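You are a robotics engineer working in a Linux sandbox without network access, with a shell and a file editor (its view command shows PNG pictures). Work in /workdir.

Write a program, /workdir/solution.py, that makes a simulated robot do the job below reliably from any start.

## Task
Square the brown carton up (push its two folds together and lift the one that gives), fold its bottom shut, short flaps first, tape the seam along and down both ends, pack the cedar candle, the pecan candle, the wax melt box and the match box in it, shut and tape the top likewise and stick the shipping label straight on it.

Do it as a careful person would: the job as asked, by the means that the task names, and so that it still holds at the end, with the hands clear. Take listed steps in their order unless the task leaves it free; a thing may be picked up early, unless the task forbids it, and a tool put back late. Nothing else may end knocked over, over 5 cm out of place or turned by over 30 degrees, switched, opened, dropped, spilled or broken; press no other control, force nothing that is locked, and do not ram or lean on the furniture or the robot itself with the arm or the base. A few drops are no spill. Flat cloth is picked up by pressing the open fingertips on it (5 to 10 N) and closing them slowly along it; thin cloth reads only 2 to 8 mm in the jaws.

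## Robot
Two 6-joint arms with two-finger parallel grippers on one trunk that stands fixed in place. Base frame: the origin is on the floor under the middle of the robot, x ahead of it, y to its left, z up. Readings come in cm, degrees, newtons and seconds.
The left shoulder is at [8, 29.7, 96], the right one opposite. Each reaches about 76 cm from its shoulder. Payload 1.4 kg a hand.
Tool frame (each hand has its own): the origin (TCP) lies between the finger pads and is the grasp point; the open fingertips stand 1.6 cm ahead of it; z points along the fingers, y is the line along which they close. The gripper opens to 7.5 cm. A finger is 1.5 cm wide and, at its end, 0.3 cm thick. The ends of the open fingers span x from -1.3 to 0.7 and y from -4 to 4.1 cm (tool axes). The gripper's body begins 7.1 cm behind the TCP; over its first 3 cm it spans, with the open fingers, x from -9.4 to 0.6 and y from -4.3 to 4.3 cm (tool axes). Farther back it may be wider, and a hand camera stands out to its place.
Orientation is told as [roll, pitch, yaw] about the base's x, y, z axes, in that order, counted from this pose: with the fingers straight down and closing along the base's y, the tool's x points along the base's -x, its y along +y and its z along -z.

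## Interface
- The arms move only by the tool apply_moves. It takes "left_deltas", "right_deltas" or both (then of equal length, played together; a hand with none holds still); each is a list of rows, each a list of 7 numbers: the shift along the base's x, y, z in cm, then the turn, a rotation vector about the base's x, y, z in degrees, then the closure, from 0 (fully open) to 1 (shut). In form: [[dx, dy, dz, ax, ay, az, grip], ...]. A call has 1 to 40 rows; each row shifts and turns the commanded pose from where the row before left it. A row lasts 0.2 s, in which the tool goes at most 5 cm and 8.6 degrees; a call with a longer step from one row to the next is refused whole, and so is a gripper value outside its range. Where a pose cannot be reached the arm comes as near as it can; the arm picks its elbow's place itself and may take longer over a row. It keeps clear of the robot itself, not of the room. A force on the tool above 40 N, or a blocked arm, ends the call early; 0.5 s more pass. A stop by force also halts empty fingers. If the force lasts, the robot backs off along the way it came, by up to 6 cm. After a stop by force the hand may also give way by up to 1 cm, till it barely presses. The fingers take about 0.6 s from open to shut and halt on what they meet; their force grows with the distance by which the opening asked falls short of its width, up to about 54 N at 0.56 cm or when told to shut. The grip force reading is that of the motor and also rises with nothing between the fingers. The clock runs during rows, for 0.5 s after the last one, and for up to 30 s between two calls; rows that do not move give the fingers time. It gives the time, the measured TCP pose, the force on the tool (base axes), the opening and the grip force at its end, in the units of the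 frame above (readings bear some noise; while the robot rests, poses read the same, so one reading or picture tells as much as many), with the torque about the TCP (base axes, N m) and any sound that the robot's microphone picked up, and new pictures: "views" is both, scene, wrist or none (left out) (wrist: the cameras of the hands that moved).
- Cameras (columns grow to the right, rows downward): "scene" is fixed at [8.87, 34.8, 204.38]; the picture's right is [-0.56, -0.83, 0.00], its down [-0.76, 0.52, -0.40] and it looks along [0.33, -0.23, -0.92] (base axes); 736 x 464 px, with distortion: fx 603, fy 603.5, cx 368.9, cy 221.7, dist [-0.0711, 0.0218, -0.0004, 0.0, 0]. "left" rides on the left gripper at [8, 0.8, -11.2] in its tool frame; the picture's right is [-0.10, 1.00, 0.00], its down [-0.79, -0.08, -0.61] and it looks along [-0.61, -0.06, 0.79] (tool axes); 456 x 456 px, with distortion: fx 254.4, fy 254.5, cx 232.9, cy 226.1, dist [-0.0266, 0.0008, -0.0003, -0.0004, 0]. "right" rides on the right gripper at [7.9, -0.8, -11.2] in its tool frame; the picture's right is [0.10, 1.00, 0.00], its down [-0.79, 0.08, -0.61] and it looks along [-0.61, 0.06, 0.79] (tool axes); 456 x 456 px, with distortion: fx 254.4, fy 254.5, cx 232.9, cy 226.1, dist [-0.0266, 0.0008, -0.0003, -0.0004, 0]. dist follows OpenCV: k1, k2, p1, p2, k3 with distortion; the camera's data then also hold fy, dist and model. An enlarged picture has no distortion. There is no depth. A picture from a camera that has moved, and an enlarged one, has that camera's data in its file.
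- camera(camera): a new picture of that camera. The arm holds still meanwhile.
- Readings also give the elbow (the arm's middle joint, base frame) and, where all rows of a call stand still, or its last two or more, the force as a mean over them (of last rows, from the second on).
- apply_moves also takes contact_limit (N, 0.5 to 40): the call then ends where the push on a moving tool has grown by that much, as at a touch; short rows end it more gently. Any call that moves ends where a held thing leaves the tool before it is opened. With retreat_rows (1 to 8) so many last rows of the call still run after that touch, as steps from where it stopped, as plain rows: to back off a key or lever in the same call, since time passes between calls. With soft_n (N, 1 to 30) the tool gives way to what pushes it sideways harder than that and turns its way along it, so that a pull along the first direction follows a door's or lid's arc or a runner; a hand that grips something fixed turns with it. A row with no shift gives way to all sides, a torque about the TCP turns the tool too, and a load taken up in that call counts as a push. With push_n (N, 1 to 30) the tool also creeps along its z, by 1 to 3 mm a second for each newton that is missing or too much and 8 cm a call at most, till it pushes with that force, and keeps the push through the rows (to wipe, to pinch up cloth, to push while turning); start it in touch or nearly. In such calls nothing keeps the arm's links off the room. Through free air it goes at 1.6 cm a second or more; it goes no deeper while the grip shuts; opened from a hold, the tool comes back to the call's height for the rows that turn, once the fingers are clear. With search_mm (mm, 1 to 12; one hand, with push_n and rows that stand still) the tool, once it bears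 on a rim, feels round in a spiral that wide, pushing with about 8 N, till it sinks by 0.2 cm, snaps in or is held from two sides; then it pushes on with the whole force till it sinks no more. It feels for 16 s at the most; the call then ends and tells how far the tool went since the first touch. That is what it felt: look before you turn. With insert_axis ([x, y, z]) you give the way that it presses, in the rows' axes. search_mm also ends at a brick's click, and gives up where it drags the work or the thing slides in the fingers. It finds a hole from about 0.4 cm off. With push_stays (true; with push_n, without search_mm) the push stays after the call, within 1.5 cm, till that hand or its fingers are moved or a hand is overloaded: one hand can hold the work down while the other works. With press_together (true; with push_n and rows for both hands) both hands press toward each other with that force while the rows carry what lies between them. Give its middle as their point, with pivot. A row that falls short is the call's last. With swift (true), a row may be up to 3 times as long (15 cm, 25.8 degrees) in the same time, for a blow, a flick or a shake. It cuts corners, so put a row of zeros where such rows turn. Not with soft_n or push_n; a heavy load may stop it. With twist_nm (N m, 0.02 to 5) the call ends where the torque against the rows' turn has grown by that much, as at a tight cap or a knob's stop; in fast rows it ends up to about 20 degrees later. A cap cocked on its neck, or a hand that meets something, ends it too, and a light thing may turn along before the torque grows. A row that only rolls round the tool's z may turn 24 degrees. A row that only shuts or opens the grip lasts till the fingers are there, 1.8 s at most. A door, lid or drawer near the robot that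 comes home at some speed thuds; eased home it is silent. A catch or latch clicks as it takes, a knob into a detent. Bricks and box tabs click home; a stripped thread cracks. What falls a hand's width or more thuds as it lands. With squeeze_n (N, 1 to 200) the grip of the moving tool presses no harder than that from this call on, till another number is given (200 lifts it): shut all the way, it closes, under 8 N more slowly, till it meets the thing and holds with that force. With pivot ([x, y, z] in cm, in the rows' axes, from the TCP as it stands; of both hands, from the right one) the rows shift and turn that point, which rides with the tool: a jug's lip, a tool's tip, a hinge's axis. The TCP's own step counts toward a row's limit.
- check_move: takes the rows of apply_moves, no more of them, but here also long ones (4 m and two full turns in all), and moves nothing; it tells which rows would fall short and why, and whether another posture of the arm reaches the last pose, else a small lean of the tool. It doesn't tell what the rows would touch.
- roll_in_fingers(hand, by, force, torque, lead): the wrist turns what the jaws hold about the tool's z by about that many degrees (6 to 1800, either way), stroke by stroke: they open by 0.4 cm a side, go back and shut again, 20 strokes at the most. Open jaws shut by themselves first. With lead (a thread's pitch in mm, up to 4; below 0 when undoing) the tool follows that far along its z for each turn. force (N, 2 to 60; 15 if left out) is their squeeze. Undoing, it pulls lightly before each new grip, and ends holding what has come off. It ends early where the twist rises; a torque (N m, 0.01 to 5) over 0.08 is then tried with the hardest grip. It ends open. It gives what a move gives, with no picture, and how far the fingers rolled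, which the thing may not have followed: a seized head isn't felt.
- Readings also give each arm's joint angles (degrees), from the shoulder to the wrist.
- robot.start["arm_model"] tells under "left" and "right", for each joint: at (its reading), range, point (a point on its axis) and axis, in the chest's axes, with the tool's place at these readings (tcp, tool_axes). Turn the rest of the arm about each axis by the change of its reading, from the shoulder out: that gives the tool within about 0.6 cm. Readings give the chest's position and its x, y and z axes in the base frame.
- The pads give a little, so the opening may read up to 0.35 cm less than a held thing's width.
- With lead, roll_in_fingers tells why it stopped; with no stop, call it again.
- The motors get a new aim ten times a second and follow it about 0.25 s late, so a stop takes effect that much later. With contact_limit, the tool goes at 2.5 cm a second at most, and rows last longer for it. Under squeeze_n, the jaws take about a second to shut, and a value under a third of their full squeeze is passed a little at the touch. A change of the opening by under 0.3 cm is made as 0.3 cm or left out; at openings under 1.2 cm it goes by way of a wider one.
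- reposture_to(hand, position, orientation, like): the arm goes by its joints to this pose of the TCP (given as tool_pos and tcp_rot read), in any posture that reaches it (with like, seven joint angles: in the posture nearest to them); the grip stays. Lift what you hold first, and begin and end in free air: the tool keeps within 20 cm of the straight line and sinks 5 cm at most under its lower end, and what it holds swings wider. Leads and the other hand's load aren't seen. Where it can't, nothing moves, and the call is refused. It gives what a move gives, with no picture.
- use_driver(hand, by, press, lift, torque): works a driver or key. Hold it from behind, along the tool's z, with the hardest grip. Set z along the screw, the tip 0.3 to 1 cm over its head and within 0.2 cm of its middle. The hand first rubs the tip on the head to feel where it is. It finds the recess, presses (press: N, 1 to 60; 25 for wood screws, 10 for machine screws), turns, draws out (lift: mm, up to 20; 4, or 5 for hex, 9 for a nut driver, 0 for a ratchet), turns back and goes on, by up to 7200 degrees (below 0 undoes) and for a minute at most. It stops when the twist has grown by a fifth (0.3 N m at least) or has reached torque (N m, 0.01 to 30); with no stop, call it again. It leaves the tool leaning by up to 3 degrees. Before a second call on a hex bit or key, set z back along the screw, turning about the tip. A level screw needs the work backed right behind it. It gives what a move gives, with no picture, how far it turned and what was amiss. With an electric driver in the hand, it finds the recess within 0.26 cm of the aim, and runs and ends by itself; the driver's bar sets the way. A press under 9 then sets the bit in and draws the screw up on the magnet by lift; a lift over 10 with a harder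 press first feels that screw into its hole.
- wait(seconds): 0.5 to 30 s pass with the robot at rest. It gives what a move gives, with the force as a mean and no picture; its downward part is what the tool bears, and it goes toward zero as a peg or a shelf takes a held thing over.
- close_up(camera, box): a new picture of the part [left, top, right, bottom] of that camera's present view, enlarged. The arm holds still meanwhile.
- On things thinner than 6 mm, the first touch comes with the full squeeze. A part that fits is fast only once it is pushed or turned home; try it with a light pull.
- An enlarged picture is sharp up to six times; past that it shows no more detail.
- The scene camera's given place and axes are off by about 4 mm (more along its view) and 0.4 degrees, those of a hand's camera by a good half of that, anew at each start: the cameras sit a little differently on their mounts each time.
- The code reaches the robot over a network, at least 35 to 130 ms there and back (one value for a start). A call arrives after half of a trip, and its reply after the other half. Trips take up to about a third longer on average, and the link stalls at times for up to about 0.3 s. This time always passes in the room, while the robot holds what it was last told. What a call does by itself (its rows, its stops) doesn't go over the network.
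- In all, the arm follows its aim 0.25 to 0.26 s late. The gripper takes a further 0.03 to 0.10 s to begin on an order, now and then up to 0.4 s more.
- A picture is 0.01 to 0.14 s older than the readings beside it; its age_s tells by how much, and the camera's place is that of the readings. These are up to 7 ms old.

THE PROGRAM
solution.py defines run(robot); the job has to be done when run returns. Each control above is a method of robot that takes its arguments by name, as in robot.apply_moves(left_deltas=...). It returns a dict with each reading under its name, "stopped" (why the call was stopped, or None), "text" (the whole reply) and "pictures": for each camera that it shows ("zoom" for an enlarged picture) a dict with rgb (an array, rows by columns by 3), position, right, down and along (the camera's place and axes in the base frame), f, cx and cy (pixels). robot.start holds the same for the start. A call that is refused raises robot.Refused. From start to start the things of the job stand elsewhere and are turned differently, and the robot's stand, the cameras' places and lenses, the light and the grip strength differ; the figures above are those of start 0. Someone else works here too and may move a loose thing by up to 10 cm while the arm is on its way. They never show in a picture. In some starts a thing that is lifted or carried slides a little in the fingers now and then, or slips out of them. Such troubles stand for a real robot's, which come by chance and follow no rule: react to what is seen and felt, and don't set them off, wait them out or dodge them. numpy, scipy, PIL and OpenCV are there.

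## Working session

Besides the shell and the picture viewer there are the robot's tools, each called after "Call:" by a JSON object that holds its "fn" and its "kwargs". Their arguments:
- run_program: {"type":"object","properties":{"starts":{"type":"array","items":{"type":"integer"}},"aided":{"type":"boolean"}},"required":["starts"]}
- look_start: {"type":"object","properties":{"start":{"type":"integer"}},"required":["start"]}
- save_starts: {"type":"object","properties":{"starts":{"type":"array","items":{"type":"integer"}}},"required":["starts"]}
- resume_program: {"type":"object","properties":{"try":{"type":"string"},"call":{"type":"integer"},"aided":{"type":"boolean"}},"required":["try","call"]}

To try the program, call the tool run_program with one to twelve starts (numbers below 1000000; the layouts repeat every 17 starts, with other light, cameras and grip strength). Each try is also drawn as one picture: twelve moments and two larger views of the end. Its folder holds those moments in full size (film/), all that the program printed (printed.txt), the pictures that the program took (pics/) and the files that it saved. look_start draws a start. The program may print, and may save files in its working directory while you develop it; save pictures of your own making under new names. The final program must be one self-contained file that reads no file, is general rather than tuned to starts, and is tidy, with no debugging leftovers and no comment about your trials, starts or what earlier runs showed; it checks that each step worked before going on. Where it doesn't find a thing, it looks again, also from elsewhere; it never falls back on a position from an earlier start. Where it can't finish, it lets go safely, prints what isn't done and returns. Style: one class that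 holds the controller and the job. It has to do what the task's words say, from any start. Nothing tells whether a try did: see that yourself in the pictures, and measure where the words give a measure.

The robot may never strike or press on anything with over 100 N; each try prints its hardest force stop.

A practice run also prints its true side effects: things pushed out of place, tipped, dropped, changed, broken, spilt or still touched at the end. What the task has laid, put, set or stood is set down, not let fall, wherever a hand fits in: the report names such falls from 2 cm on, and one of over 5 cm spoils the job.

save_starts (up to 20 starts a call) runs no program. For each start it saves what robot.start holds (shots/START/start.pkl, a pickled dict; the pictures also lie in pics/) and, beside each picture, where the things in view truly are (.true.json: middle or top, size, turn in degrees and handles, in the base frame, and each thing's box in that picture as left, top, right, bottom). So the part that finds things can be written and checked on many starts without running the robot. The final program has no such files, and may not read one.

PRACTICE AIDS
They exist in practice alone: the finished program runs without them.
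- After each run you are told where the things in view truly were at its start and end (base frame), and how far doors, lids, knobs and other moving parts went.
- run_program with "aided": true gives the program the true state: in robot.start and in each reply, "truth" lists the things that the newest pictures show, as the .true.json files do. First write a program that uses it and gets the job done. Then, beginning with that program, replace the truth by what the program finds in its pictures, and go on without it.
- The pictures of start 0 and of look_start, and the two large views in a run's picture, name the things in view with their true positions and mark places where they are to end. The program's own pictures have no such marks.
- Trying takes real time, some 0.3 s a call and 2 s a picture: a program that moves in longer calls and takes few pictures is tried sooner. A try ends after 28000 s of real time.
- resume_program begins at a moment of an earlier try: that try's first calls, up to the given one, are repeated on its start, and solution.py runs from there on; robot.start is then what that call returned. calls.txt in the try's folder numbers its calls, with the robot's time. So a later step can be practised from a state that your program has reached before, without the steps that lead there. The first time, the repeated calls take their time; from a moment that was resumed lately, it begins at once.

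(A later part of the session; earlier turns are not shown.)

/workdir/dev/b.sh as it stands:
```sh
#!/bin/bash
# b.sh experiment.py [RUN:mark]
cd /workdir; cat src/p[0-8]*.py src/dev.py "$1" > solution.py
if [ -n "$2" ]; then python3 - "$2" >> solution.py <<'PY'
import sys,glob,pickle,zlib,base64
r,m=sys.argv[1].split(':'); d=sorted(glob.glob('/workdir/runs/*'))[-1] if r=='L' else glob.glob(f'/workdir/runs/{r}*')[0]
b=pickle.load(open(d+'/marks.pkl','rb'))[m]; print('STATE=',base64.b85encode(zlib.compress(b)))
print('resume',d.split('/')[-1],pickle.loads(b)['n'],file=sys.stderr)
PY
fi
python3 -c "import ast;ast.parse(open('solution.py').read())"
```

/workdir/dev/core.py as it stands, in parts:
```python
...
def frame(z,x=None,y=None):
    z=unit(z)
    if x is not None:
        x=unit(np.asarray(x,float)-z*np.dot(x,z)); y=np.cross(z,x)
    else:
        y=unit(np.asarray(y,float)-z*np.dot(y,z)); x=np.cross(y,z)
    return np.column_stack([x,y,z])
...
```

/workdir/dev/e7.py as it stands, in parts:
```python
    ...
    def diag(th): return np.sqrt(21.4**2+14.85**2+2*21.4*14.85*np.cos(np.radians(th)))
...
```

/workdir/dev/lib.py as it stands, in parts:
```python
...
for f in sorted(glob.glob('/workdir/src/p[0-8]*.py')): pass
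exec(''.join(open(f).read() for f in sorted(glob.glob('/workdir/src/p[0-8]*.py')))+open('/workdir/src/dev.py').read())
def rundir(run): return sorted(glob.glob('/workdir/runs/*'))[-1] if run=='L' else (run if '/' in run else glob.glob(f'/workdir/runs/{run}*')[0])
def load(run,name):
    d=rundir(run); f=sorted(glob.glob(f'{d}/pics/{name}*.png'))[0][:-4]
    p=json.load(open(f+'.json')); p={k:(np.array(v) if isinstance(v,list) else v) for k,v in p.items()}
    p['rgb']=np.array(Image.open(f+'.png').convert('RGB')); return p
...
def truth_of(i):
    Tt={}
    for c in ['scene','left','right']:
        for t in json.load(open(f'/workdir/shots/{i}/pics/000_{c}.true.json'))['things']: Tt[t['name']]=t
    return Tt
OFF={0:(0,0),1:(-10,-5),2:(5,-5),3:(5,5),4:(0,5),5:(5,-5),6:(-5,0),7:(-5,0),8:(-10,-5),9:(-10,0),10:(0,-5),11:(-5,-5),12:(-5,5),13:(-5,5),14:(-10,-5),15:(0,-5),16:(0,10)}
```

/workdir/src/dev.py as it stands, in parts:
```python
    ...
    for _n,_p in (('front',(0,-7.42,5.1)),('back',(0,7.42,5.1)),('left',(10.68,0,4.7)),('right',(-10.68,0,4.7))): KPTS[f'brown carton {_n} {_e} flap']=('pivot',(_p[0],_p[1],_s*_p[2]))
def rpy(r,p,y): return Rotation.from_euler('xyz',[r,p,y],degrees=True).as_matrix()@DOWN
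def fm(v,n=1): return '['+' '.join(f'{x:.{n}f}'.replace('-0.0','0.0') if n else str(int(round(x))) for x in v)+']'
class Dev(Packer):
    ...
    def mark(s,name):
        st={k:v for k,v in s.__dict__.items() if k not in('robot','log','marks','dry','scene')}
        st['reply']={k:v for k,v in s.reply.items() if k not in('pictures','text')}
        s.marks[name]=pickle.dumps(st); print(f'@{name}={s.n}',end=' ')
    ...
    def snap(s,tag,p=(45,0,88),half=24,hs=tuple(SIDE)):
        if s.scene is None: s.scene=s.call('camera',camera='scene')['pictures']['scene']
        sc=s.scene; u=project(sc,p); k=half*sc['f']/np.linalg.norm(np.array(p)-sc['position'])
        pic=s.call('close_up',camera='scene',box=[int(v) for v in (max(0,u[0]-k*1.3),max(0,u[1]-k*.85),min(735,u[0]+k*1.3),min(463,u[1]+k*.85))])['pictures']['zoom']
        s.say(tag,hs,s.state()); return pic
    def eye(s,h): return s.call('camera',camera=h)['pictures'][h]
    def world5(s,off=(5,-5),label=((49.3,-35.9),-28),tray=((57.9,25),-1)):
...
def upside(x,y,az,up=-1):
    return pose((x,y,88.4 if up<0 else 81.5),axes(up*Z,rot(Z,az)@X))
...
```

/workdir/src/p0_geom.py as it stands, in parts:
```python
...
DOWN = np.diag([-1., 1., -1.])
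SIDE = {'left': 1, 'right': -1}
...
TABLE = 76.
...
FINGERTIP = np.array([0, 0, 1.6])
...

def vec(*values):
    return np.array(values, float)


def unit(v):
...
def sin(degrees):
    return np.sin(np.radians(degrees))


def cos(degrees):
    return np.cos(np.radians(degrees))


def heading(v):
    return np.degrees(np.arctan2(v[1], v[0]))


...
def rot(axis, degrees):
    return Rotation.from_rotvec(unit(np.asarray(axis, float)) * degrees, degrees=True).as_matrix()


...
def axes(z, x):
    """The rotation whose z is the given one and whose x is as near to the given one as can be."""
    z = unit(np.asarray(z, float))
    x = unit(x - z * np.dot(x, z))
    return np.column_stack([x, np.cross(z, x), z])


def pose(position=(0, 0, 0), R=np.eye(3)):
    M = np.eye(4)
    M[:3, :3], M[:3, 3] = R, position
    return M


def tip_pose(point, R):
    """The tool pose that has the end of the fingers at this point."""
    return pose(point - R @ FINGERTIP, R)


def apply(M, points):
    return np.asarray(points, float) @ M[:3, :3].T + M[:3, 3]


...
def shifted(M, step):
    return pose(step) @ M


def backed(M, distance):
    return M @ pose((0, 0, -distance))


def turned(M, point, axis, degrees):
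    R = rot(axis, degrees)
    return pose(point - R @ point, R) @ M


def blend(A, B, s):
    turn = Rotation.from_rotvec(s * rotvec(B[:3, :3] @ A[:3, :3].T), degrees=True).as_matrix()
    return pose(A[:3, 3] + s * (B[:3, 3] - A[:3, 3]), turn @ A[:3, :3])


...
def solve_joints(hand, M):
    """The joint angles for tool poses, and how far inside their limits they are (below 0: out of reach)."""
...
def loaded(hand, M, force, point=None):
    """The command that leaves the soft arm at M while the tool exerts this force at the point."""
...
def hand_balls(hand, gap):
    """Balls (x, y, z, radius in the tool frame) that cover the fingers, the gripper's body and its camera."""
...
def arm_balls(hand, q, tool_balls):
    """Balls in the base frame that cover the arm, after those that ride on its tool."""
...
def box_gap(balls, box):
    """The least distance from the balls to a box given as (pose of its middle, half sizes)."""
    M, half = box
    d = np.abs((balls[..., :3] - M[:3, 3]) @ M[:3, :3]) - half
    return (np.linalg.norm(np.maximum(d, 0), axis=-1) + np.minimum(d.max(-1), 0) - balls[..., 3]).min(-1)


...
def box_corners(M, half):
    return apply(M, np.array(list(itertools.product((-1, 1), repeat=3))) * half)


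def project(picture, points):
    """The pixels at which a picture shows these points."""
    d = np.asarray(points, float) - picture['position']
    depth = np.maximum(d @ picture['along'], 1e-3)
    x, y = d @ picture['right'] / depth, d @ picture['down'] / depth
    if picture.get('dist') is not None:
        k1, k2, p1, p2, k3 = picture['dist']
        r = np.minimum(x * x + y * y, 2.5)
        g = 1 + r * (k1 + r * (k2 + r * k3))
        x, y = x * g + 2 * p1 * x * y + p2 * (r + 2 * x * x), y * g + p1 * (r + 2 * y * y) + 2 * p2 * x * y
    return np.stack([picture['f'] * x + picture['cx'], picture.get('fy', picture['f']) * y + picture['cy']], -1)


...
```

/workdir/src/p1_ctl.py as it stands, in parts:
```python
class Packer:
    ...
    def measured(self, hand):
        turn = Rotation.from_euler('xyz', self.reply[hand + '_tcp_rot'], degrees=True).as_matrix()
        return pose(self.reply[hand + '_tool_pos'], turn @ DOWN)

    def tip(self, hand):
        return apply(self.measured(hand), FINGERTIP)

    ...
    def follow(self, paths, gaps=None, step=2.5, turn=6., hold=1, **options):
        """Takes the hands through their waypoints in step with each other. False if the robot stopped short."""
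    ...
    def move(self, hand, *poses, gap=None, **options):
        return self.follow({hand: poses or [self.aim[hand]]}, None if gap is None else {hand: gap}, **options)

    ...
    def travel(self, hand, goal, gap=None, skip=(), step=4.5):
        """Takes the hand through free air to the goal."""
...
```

View /workdir/dev/o.png

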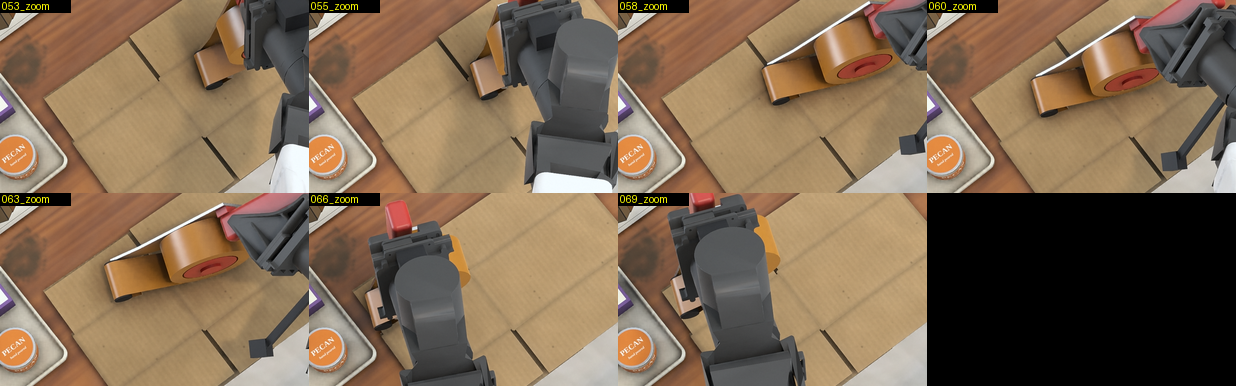

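```bash
cd /workdir; python3 - <<'EOF'
s=open('/workdir/src/p0_geom.py').read()
s=s.replace('''def tip_pose(point, R):
    """The tool pose that has the end of the fingers at this point."""
    return pose(point - R @ FINGERTIP, R)
''','''def tip_pose(point, R, aside=0.):
    """The tool pose that has the end of the fingers, or a place so far aside of it along y, at this point."""
    return pose(point - R @ (FINGERTIP + aside * Y), R)


def leaning(yaw=0., outward=0., leftward=0.):
    """The tool's axes with the fingers swung from straight down, all then turned by the yaw."""
    return rot(Z, yaw) @ rot(X, leftward) @ rot(Y, -outward) @ DOWN
''')
open('/workdir/src/p0_geom.py','w').write(s)
EOF
cat > src/p3_open.py <<'EOF'
    # ---- squaring the carton up

    def opening_poses(self, flat, angle, floor=(0., 0.)):
        """Both hands' poses and fingertip places with the short walls raised to this angle.

        The shut left fingers stand at the fold that stays down. The open right fingers hook over the other one.
        """
        yaw, slide = heading(flat[:, 0]), np.interp(angle, [45, 95], [0, OPENING_SLIDE])
        left = apply(flat, (0, LENGTH / 2 + .7 - slide, floor[0] + np.interp(angle, [45, 55], [0, .4])))
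        lean = np.clip(angle - 68, 25, 42)
        drop = 7.5 * sin(HOOK_LEAN)
        along = -LENGTH / 2 - WIDTH * cos(angle) - slide - .3 + min(0, (drop - .3) / np.tan(np.radians(max(angle, 90))))
        right = apply(flat, (0, along, floor[1] + max(0, WIDTH * sin(angle) + .7 - drop)))
        return {'left': (tip_pose(left, leaning(yaw, 15, -lean)), left),
                'right': (tip_pose(right, leaning(yaw, 15, HOOK_LEAN), -3.75), right)}

    def flat_room(self, flat):
        """The room that the flat carton, and the hands that open it, have with it lying there."""
        outline = apply(flat, [(x, y, 1) for x in np.linspace(-REACH, REACH, 9) for y in (-25, LENGTH / 2)]
                        + [(x, y, 1) for x in (-REACH, REACH) for y in np.linspace(-25, LENGTH / 2, 12)])
        outline = np.c_[outline, np.zeros(len(outline))]
        room = [box_gap(outline, box) + .5 for name, box in self.world.items() if name not in ('table', 'carton')]
        steps = [self.opening_poses(flat, angle) for angle in (0, 45, 110)]
        for hand, gap in (('left', 0), ('right', 7.5)):
            path = [step[hand][0] for step in steps]
            path.insert(0, shifted(path[0], flat[:3, 1] * SIDE[hand]))
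            room.append(self.room(hand, path, gap, skip=('arm', 'table', 'carton')))
        return min(room)

    def slide_flat(self, flat, goal):
        """Presses the fingertips of both hands on the flat carton and slides it to the goal."""
        def pressing(frame, force, lift=0):
            places = {hand: apply(frame, (0, -7 + 10 * SIDE[hand], 1.1 + lift)) for hand in SIDE}
            R = leaning(heading(frame[:, 0]), 15)
            return {hand: [loaded(hand, tip_pose(place, R), -force * Z)] for hand, place in places.items()}
        for hand, (above,) in pressing(flat, 0, 6).items():
            self.travel(hand, above, gap=4)
        self.follow(pressing(flat, 7), step=1.5)
        self.follow(pressing(goal, 7), step=.8, turn=2, hold=2)
        self.follow(pressing(goal, 0, 6))

    def raise_walls(self, flat):
        across = flat[:3, 1]
        start = self.opening_poses(flat, 0)
        for hand, gap in (('left', 0), ('right', 7.5)):
            self.travel(hand, shifted(start[hand][0], SIDE[hand] * across + 6 * Z), gap=gap)
        self.follow({hand: [shifted(start[hand][0], SIDE[hand] * across - 1.2 * Z)] for hand in SIDE}, step=1.5, hold=2)
        floor = self.tip('left')[2] - TABLE, apply(self.measured('right'), FINGERTIP - 3.75 * Y)[2] - TABLE
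        self.note_('floor', floor)

        def pushing(angle, push, press, lift=0.):
            poses = self.opening_poses(flat, angle, floor)
            (left, left_tip), (right, right_tip) = poses['left'], poses['right']
            stay = np.interp(angle, [35, 50], [10, 0])
            return (loaded('left', left, -push * across - stay * Z, left_tip),
                    loaded('right', shifted(right, lift * Z), push * across - press * Z, right_tip + lift * Z))

        def run(*states, **options):
            self.follow(dict(zip(('left', 'right'), zip(*(pushing(*state) for state in states)))), **options)
            self.note_(states[-1])

        run((0, 3, 1), (0, 7, 0), (0, 7, 0, 1.5), step=.7, turn=2)
        run((0, 25, 0, 1.5), step=.7, turn=2)
        run((12, 22, 2), (20, 18, 3), step=.5, turn=2)
        run((30, 15, 4), (45, 12, 4), step=.7, turn=2)
        run((60, 9, 4), (75, 7, 4), step=1, turn=3)
        run((90, 5, 4), (100, 4, 5), (110, 3, 9), step=1, turn=3)
        self.mark('w110')
        self.follow({'right': [pushing(110, 2, 14)[1]]})
        self.move('left', backed(self.aim['left'], 14)); self.note_('left off')
        for angle, press in ((125, 9), (140, 7), (150, 6), (130, 3), (110, 0), (95, 0)):
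            self.move('right', pushing(angle, 0, press)[1], step=1); self.note_(angle)
        self.move('right', shifted(self.aim['right'], 6 * Z - 2 * across), step=1); self.note_('off')

EOF
python3 - <<'EOF'
s=open('/workdir/src/p0_geom.py').read()
s=s.replace("\n\n\ndef vec(","""

# The carton. Its frame has x toward the left wall, y toward the back wall and z toward the top.
LENGTH, WIDTH, CARD, FLAP = 21., 14.5, .35, 7.3
LONG_HINGE, SHORT_HINGE = 5.1, 4.7
REACH = LONG_HINGE + FLAP
OPENING_SLIDE, HOOK_LEAN = 8., 15.


def vec(""",1)
open('/workdir/src/p0_geom.py','w').write(s)
s=open('/workdir/src/dev.py').read()
s=s.replace("    def eye(s,h)","""    def note_(s,tag,*extra,p=None,half=24):
        if isinstance(tag,tuple): tag=fm(tag,0)
        if s.pics: s.snap(f'{tag}'+''.join(' '+fm(np.ravel(e)) for e in extra),s.focus if p is None else p,half)
    pics=True; focus=(45,-2,84)
    def truth_world(s,i):
        ox,oy=OFF[i%17]; T=s.T
        s.world['table']=(pose((80+ox,0,56)),vec(50,120,20))
        s.world['board']=(pose((66.6+ox+7.5,4+oy,88.5),rot(Y,31)),vec(.3,21,14.6))
        l=T['shipping label']; R=rot(Z,l['yaw']+90); s.world['feeder']=(pose(vec(*l['centre'][:2],79.75)+R@vec(1.4,0,0),R),vec(7.2,6,3.75))
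        its=[T[n] for n in('cedar candle','pecan candle','wax melt box','match box')]
        for t in its: s.world['item '+t['name']]=(pose(t['centre'],rot(Z,t['yaw'])),vec(*t['size'])/2)
        s.world['tray']=(pose((*np.mean([t['centre'] for t in its],0)[:2],76.6),rot(Z,its[0]['yaw'])),vec(9.5,8.5,.6))
        s.world['shirt']=(pose((45+ox,70+oy,80)),vec(9,10,5))
        s.world['gun']=(pose((50+ox,49+oy,78.9)),vec(16,7,2.9)); s.edge=30+ox
    def flat(s):
        t=s.now.get('brown carton left wall') or s.T['brown carton left wall']; a=vec(*t['axis']); a=a*np.sign(a[0])
        yaw=s.now['brown carton']['yaw']+90 if 'brown carton' in s.now else heading(a); R=rot(Z,yaw)
        return pose(vec(*t['centre'][:2],76)-3.3*R[:,1],R)
    def eye(s,h)""")
s=s.replace("def rpy(","OFF={0:(0,0),1:(-10,-5),2:(5,-5),3:(5,5),4:(0,5),5:(5,-5),6:(-5,0),7:(-5,0),8:(-10,-5),9:(-10,0),10:(0,-5),11:(-5,-5),12:(-5,5),13:(-5,5),14:(-10,-5),15:(0,-5),16:(0,10)}\ndef rpy(",1)
open('/workdir/src/dev.py','w').write(s)
EOF
cat > dev/t.py <<'EOF'
exec(open('/workdir/dev/lib.py').read())
import time
class R: pass
for i in range(17):
    r=R(); r.start=pickle.load(open(f'shots/{i}/start.pkl','rb')); r.start['truth']=list(truth_of(i).values())
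    c=Dev(r); c.truth_world(i)
    try: F=c.flat()
    except KeyError: print(i,'no carton'); continue
    t=time.time(); res=[]
    for x in np.arange(c.edge+11,c.edge+25,2.):
        for y in np.arange(-6,7,1.)+F[1,3]:
            for yaw in (-16,-8,0,8,16): res.append((c.flat_room(pose((x,y,76),rot(Z,yaw))),x,y,yaw))
    b=max(res); b0=max(r for r in res if r[3]==0); b1=max(r for r in res if r[1]>=41)
    print(i,OFF[i],'now',fm(F[:2,3]),round(heading(F[:,0])),round(c.flat_room(F),1),'best',fm(b),'yaw0',fm(b0),'x>41',fm(b1),round(time.time()-t,1))
EOF
python3 dev/t.py
```

```text
0 (0, 0) now [46.5 7.2] 0 -0.5 best [1.5 41.0 5.2 -16.0] yaw0 [1.1 41.0 9.2 0.0] x>41 [1.5 41.0 5.2 -16.0] 1.5
1 (-10, -5) now [36.5 2.2] 0 -0.5 best [0.8 33.0 4.2 0.0] yaw0 [0.8 33.0 4.2 0.0] x>41 [0.1 41.0 2.2 16.0] 1.4
2 (5, -5) now [52.0 3.2] -12 -1.0 best [0.4 46.0 6.2 -8.0] yaw0 [-0.1 48.0 9.2 0.0] x>41 [0.4 46.0 6.2 -8.0] 1.5
3 (5, 5) now [47.3 10.6] -5 -0.6 best [1.3 46.0 11.6 -16.0] yaw0 [0.8 46.0 15.6 0.0] x>41 [1.3 46.0 11.6 -16.0] 1.5
4 (0, 5) now [49.1 11.2] -9 -1.2 best [1.5 41.0 10.2 -16.0] yaw0 [1.1 41.0 14.2 0.0] x>41 [1.5 41.0 10.2 -16.0] 1.5
5 (5, -5) now [46.2 3.0] -2 0.1 best [1.9 50.0 0.0 16.0] yaw0 [0.7 46.0 4.0 0.0] x>41 [1.9 50.0 0.0 16.0] 1.5
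6 (-5, 0) now [37.4 6.2] 3 -1.2 best [0.3 36.0 9.2 0.0] yaw0 [0.3 36.0 9.2 0.0] x>41 [0.0 48.0 7.2 16.0] 1.4
7 (-5, 0) now [38.0 6.0] 18 1.2 best [1.9 36.0 7.0 8.0] yaw0 [1.9 36.0 7.0 0.0] x>41 [1.4 42.0 6.0 16.0] 1.5
8 (-10, -5) now [39.0 -0.3] -7 -2.0 best [0.6 43.0 1.7 -8.0] yaw0 [-0.2 43.0 -0.3 0.0] x>41 [0.6 43.0 1.7 -8.0] 1.5
9 (-10, 0) now [36.5 6.6] -12 -0.0 best [0.9 37.0 5.6 16.0] yaw0 [0.3 31.0 9.6 0.0] x>41 [0.4 41.0 5.6 8.0] 1.5
10 (0, -5) now [48.8 3.5] 4 -2.5 best [1.5 41.0 4.5 -16.0] yaw0 [0.3 41.0 7.5 0.0] x>41 [1.5 41.0 4.5 -16.0] 1.5
11 (-5, -5) now [39.1 0.0] 9 -3.2 best [1.0 36.0 5.0 -8.0] yaw0 [0.3 36.0 6.0 0.0] x>41 [0.4 44.0 1.0 16.0] 1.5
12 (-5, 5) now [43.2 10.8] 11 -2.3 best [1.8 36.0 13.8 -8.0] yaw0 [1.8 36.0 14.8 0.0] x>41 [0.9 42.0 12.8 -16.0] 1.5
13 (-5, 5) now [38.6 8.8] 9 -1.3 best [2.0 36.0 12.8 8.0] yaw0 [1.4 36.0 11.8 0.0] x>41 [1.1 44.0 11.8 -16.0] 1.5
14 (-10, -5) now [37.9 0.6] 4 -2.0 best [0.4 39.0 0.6 16.0] yaw0 [-0.2 43.0 3.6 0.0] x>41 [0.4 43.0 -0.4 8.0] 1.5
15 (0, -5) now [42.7 1.0] 24 -1.0 best [0.8 41.0 0.0 -16.0] yaw0 [-0.2 41.0 3.0 0.0] x>41 [0.8 41.0 0.0 -16.0] 1.5
16 (0, 10) now [46.5 17.2] 0 -0.5 best [1.5 41.0 15.2 -16.0] yaw0 [1.1 41.0 19.2 0.0] x>41 [1.5 41.0 15.2 -16.0] 1.4
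```

```bash
cd /workdir; python3 - <<'EOF'
s=open('/workdir/src/p0_geom.py').read()
s=s.replace("def project(picture",'''def wall_frames(angle=90.):
    """For each wall: the pose of its inner face's middle in the carton's frame (y inward), and its width."""
    slant = WIDTH / 2 * vec(-cos(angle), sin(angle), 0)
    return {'front': (pose(-slant), LENGTH), 'back': (pose(slant, rot(Z, 180)), LENGTH),
            'left': (pose(LENGTH / 2 * X, rot(Z, 180 - angle)), WIDTH),
            'right': (pose(-LENGTH / 2 * X, rot(Z, -angle)), WIDTH)}


def flap_frame(wall, end, fold=0., angle=90.):
    """A flap's pose at the middle of its hinge: x along it, y toward its inner side, z out to its edge."""
    frame, width = wall_frames(angle)[wall]
    hinge = LONG_HINGE if width == LENGTH else SHORT_HINGE
    return frame @ pose((0, -CARD / 2, end * hinge), np.diag([end, 1., end]) @ rot(X, -fold))


def carton_plates(K, folds=None, angle=90.):
    """The walls and flaps as boxes. Folds holds the flaps' angles by (wall, end); end is 1 on top, -1 below."""
    plates = {}
    for wall, (frame, width) in wall_frames(angle).items():
        plates['carton ' + wall] = (K @ frame @ pose((0, -CARD / 2, 0)), vec(width / 2, CARD / 2, LONG_HINGE))
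        for end in (1, -1):
            flap = flap_frame(wall, end, (folds or {}).get((wall, end), 0.), angle) @ pose((0, 0, FLAP / 2))
            plates[f'carton {wall} {end}'] = (K @ flap, vec(width / 2 - .1, CARD / 2, FLAP / 2))
    return plates


def plate_corners(plates):
    return np.concatenate([box_corners(*plate) for plate in plates.values()])


def carry_path(start, end, corners, lift=1., count=12):
    """Carton poses from start to end with its lowest corner just clear of the table."""
    path = []
    for s in np.linspace(0, 1, count):
        K = blend(start, end, s)
        path.append(shifted(K, (TABLE + lift * min(1, 6 * s, 6 - 6 * s) - apply(K, corners)[:, 2].min()) * Z))
    return np.array(path)


def project(picture''')
open('/workdir/src/p0_geom.py','w').write(s)
EOF
cat > dev/t.py <<'EOF'
exec(open('/workdir/dev/lib.py').read())
import time
for w in ('front','back','left','right'): print(w,fm(apply(flap_frame(w,-1,90),(0,0,7.3))),fm(apply(flap_frame(w,1,45),(0,0,7.3))), np.linalg.det(flap_frame(w,-1,30)))
P=carton_plates(np.eye(4)); corners=plate_corners(P)
PL=(pose((4.5,0,87.8)),vec(12.5,42.5,2.5))
def grasps(walls,end):
    for wall in walls:
        for t in ((-6,-3,0,3,6) if wall in('front','back') else (-3,0,3)):
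            for psi in (-55,-40,-20,0,20,40,55):
                for s in (1,-1):
                    for bend in (0,20,-20):
                        G=flap_frame(wall,end)@pose((t,0,FLAP-1.4),axes(vec(sin(psi),0,-cos(psi)),s*vec(cos(psi),0,sin(psi))))
                        yield (wall,t,psi,s,bend),G,turned(G,G[:3,3],flap_frame(wall,end)[:3,0],bend)
C=[]
for hand in SIDE:
    hb=hand_balls(hand,3.4)
    for key,G,G0 in grasps(('back','left','right'),-1):
        b=np.c_[apply(G0,hb[:,:3]),hb[:,3]]
        if min(box_gap(b,box) for n,box in P.items() if n!=f'carton {key[0]} -1')>1 and box_gap(b[34:],P[f'carton {key[0]} -1'])>.5: C.append((hand,key,G,G0))
print(len(C))
for x0,y0,yaw in ((33,-4,0),(36,2,0),(36,6,-8),(41,-3,-16),(41,-3,0),(41,-8,16),(46,-2,-8),(50,-8,16),(46,7,0)):
    K0=pose((x0,y0,83.6),rot(Z,yaw)@np.column_stack([Y,Z,X])); out=[]
    for az in (90,-90):
      K1=upside(41,0,az); path=carry_path(K0,K1,corners)
      for hand,key,G,G0 in C:
        Ms=np.concatenate([[backed(K0@G0,3),K0@G0],path[2:]@G,[backed(K1@G,3)]])
        q,m=solve_joints(hand,Ms)
        if m.min()<0 or np.abs(np.diff(q,axis=0)).max()>50: continue
        b=arm_balls(hand,q,hand_balls(hand,3.4)); r=min(m.min(),4*box_gap(b,PL).min(),4*((b[...,2]-b[...,3]).min()-76))
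        out.append((round(r),az,hand[0],key))
    out.sort(reverse=True); print(x0,y0,yaw,out[:3],[o for o in out if o[3][4]==0][:1])
EOF
python3 dev/t.py
```

```text
front [0.0 -0.1 -5.1] [0.0 -2.3 10.3] 1.0
back [0.0 0.1 -5.1] [0.0 2.3 10.3] 1.0
left [3.4 0.0 -4.7] [5.5 0.0 9.9] 1.0
right [-3.4 0.0 -4.7] [-5.5 0.0 9.9] 1.0
462
33 -4 0 [(-7, 90, 'l', ('back', 6, -40, 1, 20)), (-7, 90, 'l', ('back', 3, -40, 1, 20)), (-7, 90, 'l', ('back', 3, -55, 1, 20))] [(-14, -90, 'r', ('right', 3, -40, 1, 0))]
36 2 0 [(-3, 90, 'r', ('back', -3, 40, -1, 20)), (-3, 90, 'r', ('back', -6, 40, -1, 20)), (-4, 90, 'r', ('back', 0, 55, -1, 20))] [(-14, -90, 'r', ('left', 0, 55, -1, 0))]
36 6 -8 [(-5, 90, 'r', ('back', 0, 55, -1, 20)), (-5, 90, 'r', ('back', -3, 55, -1, 20)), (-5, 90, 'r', ('back', -3, 40, -1, 20))] [(-14, -90, 'r', ('right', 0, -55, 1, 0))]
41 -3 -16 [(5, 90, 'l', ('back', 0, -55, 1, 20)), (3, 90, 'r', ('back', 0, 55, -1, 20)), (3, 90, 'l', ('back', 3, -55, 1, 20))] [(-13, -90, 'r', ('right', -3, -55, 1, 0))]
41 -3 0 [(2, 90, 'l', ('back', 6, -40, 1, 20)), (2, 90, 'l', ('back', 3, -40, 1, 20)), (2, 90, 'l', ('back', 3, -55, 1, 20))] [(-8, -90, 'r', ('left', 3, 55, -1, 0))]
41 -8 16 [(3, 90, 'l', ('back', 0, -55, 1, 20)), (2, 90, 'l', ('back', 3, -40, 1, 20)), (1, 90, 'l', ('back', 6, -40, 1, 20))] [(-14, -90, 'l', ('left', 0, 55, -1, 0))]
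46 -2 -8 [(11, 90, 'l', ('back', 0, -55, 1, 20)), (9, 90, 'r', ('back', 0, 55, -1, 20)), (9, 90, 'l', ('back', 3, -55, 1, 20))] []
50 -8 16 [(16, 90, 'r', ('back', 0, 55, -1, 20)), (13, 90, 'l', ('back', 0, -55, 1, 20)), (12, 90, 'l', ('back', 3, -55, 1, 20))] [(10, -90, 'l', ('left', 0, 55, -1, 0))]
46 7 0 [(10, 90, 'r', ('back', 0, 55, -1, 20)), (10, 90, 'r', ('back', -3, 55, -1, 20)), (9, 90, 'r', ('back', -6, 55, -1, 20))] []
```

```bash
cd /workdir; cat > dev/e12.py <<'EOF'
def experiment(c):
    c.truth_world(5); F=c.flat()
    c.world['carton']=(F@pose((0,-7.2,.6)),vec(12.4,17.8,.6))
    goal=pose((48,3,76),rot(Z,6)); print(c.flat_room(goal))
    c.slide_flat(F,goal); c.note_('slid')
    F=goal if c.dry else c.flat(); print(fm(F[:3,3]),heading(F[:,0]))
    c.world['carton']=(F@pose((0,-7.2,.6)),vec(12.4,17.8,.6)); c.mark('slid')
    c.raise_walls(F); c.mark('open')
EOF
dev/b.sh dev/e12.py; dev/dry.py 5
```

```text
3:l:carton=-0.9 l:table=-1.3 r:table=-0.9 r:carton=-0.9 | 4:l:table=-1.4 l:carton=-0.9 r:table=-1.3 r:carton=-0.9 | 5:l:carton=-0.5 r:carton=-0.4 | 10:l:table=-1.4 r:table=-1.3 r:carton=-0.5 | 12:l:table=-4.2 r:table=-1.5 r:carton=-0.9 l:item pecan candle=-0.6 l:carton=-0.2 | 14:l:table=-3.1 l:item pecan candle=-0.4 l:carton=-1.0 r:carton=-0.5 | 16:l:carton=-0.9 l:table=-0.7 | 18:l:table=-1.5 l:carton=-0.9 | 20:l:carton=-0.6 | 22:l:carton=-0.8 l:table=-0.2 | 25:l:carton=0.2 (40 calls)
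```

Call:
{"fn": "run_program", "kwargs": {"starts": [5], "aided": true}}

```text
start 5: the program ran to its end; ended at 47 s after 40 calls; force stops 0; side effects: none; picture: runs/025_start5/film.png
truly, at the start (base frame, cm): brown carton middle [46.2, 3.0, 76.2], turned -92.0 degrees; cedar candle middle [62.0, 29.4, 78.3], turned -91.0 degrees; brown carton inside top [41.7, 3.2, 83.6], turned -92.0 degrees; pecan candle middle [54.0, 20.6, 78.3], turned -91.0 degrees; wax melt box middle [62.0, 20.4, 77.8], turned -91.0 degrees; match box middle [54.0, 29.7, 77.5], turned -91.0 degrees; shipping label middle [49.3, -35.9, 83.5], turned -118.0 degrees; brown carton back bottom flap middle [36.8, -11.1, 77.1], turned to 0.0 degrees (shut 90.0, open 0.0); brown carton back wall middle [45.6, -11.5, 77.1], turned to 178.0 degrees (shut 90.0, open 0.0); brown carton front bottom flap middle [37.5, 3.4, 76.2], turned to 0.0 degrees (shut 90.0, open 0.0); brown carton left bottom flap middle [38.0, 6.6, 76.8], turned to 0.0 degrees (shut 90.0, open 0.0); brown carton left wall middle [46.3, 6.3, 76.8], turned to 2.0 degrees (shut 90.0, open 0.0); brown carton back top flap middle [54.3, -11.8, 77.1], turned to 0.0 degrees (shut 90.0, open 0.0); brown carton front top flap middle [55.0, 2.6, 76.2], turned to 0.0 degrees (shut 90.0, open 0.0); brown carton left top flap middle [54.7, 5.9, 76.8], turned to 0.0 degrees (shut 90.0, open 0.0); teal t-shirt middle [49.1, 63.9, 79.1], its own corners (two of the hem, then the upper outer ends) [[45.9, 62.8, 76.9], [48.5, 62.2, 76.1], [54.9, 55.3, 76.1], [46.4, 73.9, 76.2]], the middle of its top edge [53.4, 65.6, 76.2], 21% lying open
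truly, at the end (base frame, cm): brown carton middle [43.5, 7.4, 76.9], turned -90.0 degrees; cedar candle middle [62.0, 29.4, 78.3], turned -91.0 degrees; brown carton inside top [39.0, 7.1, 84.3], turned -90.0 degrees; pecan candle middle [54.0, 20.6, 78.3], turned -91.0 degrees; wax melt box middle [62.0, 20.4, 77.8], turned -91.0 degrees; match box middle [54.0, 29.7, 77.5], turned -91.0 degrees; shipping label middle [49.3, -35.9, 83.5], turned -118.0 degrees; brown carton left wall middle [43.5, 10.6, 77.7], turned to 2.0 degrees (shut 90.0, open 0.0); brown carton left bottom flap middle [35.1, 10.6, 77.6], turned to 0.2 degrees (shut 90.0, open 0.0); brown carton left top flap middle [51.9, 10.6, 77.8], turned to -0.5 degrees (shut 90.0, open 0.0); brown carton front bottom flap middle [34.7, 7.4, 76.8], turned to 0.1 degrees (shut 90.0, open 0.0); brown carton front top flap middle [52.2, 7.4, 77.1], turned to 1.0 degrees (shut 90.0, open 0.0); brown carton back wall middle [43.4, -7.1, 77.1], turned to 178.0 degrees (shut 90.0, open 0.0); order tray middle [57.9, 25.0, 76.6], turned -91.0 degrees; brown carton back top flap middle [52.2, -7.1, 77.2], turned to 0.0 degrees (shut 90.0, open 0.0); brown carton back bottom flap middle [34.7, -7.1, 77.1], turned to -0.6 degrees (shut 90.0, open 0.0)
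truly, parts that move: brown carton back bottom flap turns from 90 (shut) to 0 (open) degrees: 0 at the start, -0.6 to 0 on the way, -0.6 at the end; brown carton back wall turns from 90 (shut) to 0 (open) degrees: 178 at the start, 178 to 178 on the way, 178 at the end; brown carton front bottom flap turns from 90 (shut) to 0 (open) degrees: 0 at the start, 0 to 0.1 on the way, 0.1 at the end; brown carton left bottom flap turns from 90 (shut) to 0 (open) degrees: 0 at the start, 0 to 0.2 on the way, 0.2 at the end; brown carton left wall turns from 90 (shut) to 0 (open) degrees: 2 at the start, 2 to 2 on the way, 2 at the end; brown carton back top flap turns from 90 (shut) to 0 (open) degrees: 0 at the start, 0 to 0 on the way, 0 at the end; brown carton front top flap turns from 90 (shut) to 0 (open) degrees: 0 at the start, 0 to 1 on the way, 1 at the end; brown carton left top flap turns from 90 (shut) to 0 (open) degrees: 0 at the start, -0.5 to 0 on the way, -0.5 at the end
1.0002831684831293
#7 slid |l [47.4 6.1 82.0] F[-1 -1 -1] g4.0 |r [49.3 -13.8 82.3] F[-2 -1 -1] g4.0 w=2 K[46.5 -4.3 76.7] x89/-0.01 z[1.00 0.01 0.00]
[46.5 2.9 76.0] -1.0
@slid=7 #11 floor [0.1 -0.3] |l [47.0 15.0 76.1] F[-3 1 6] |r [46.5 -19.9 76.6] F[-1 0 6] g7.5 w=2 K[46.5 -4.3 76.7] x89/-0.01 z[1.00 0.01 0.00]
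#13 [0 7 0 2] |l [46.8 14.6 76.1] F[1 9 10] |r [45.6 -16.8 77.8] F[-1 -3 -2] g7.5 w=2 K[46.2 -2.8 77.0] x88/-0.02 z[1.00 0.03 0.00]
#15 [0 25 0 2] |l [46.7 14.1 76.3] F[1 24 9] |r [45.5 -16.2 78.4] F[-1 -22 0] g7.5 w=2 K[46.3 -2.8 77.3] x88/-0.04 z[1.00 0.03 0.00]
#17 [20 18 3] |l [46.8 14.3 76.2] F[1 18 11] |r [45.4 -16.4 79.4] F[0 -16 -1] g7.5 w=2 K[46.2 -2.7 77.8] x88/-0.07 z[1.00 0.03 0.00]
#19 [45 12 4] |l [46.9 14.5 76.2] F[1 13 3] |r [45.6 -15.7 84.2] F[0 -15 1] g7.5 w=2 K[46.2 -2.3 80.4] x88/-0.21 z[1.00 0.03 0.00]
#21 [75 7 4] |l [47.0 14.2 76.3] F[-3 19 7] |r [46.0 -14.9 87.8] F[0 -11 2] g7.5 w=2 K[46.4 -1.9 82.3] x89/-0.32 z[1.00 0.02 0.00]
#23 [110 3 9] |l [47.2 13.4 76.2] F[-7 24 16] |r [44.6 -15.8 86.2] F[-3 -16 4] g7.5 w=2 K[45.7 -2.7 81.8] x86/-0.29 z[1.00 0.08 0.00]
@w110=23 #26 left off |l [44.0 18.7 83.5] F[2 8 0] |r [42.8 -12.8 84.7] F[-4 -9 2] g7.5 w=2 K[43.3 1.2 84.4] x88/-0.03 z[1.00 0.03 0.06]
#28 125 |l [44.1 19.2 83.5] F[1 10 -4] |r [43.1 -12.3 83.6] F[-2 -13 1] g7.5 w=2 K[43.5 1.8 83.4] x89/0.01 z[1.00 0.02 0.07]
#30 140 |l [42.7 14.8 85.5] F[1 -1 -3] |r [45.0 -4.4 82.7] F[-1 0 0] g7.5 w=2 K[43.5 0.1 77.1] x90/0.04 z[1.00 0.00 0.02]
#32 150 |l [42.7 14.8 85.5] F[0 0 -2] |r [45.4 -3.6 81.4] F[0 0 1] g7.5 w=2 K[43.5 0.1 77.1] x90/0.04 z[1.00 0.00 0.01]
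#34 130 |l [42.7 14.8 85.5] F[1 0 -2] |r [45.4 -4.8 84.3] F[1 0 -2] g7.5 w=2 K[43.5 0.1 77.1] x90/0.04 z[1.00 0.00 0.01]
#36 110 |l [42.7 14.8 85.5] F[1 0 -4] |r [46.4 -7.6 88.4] F[2 2 0] g7.5 w=2 K[43.5 0.1 77.1] x90/0.04 z[1.00 0.00 0.01]
#38 95 |l [42.7 14.8 85.5] F[0 0 -2] |r [46.5 -11.1 89.3] F[3 2 0] g7.5 w=2 K[43.5 0.1 77.1] x90/0.04 z[1.00 0.00 0.01]
#40 off |l [42.7 14.8 85.5] F[0 0 -2] |r [46.1 -13.3 94.9] F[-1 1 -1] g7.5 w=2 K[43.5 0.1 77.1] x90/0.04 z[1.00 0.00 0.01]
@open=40
```

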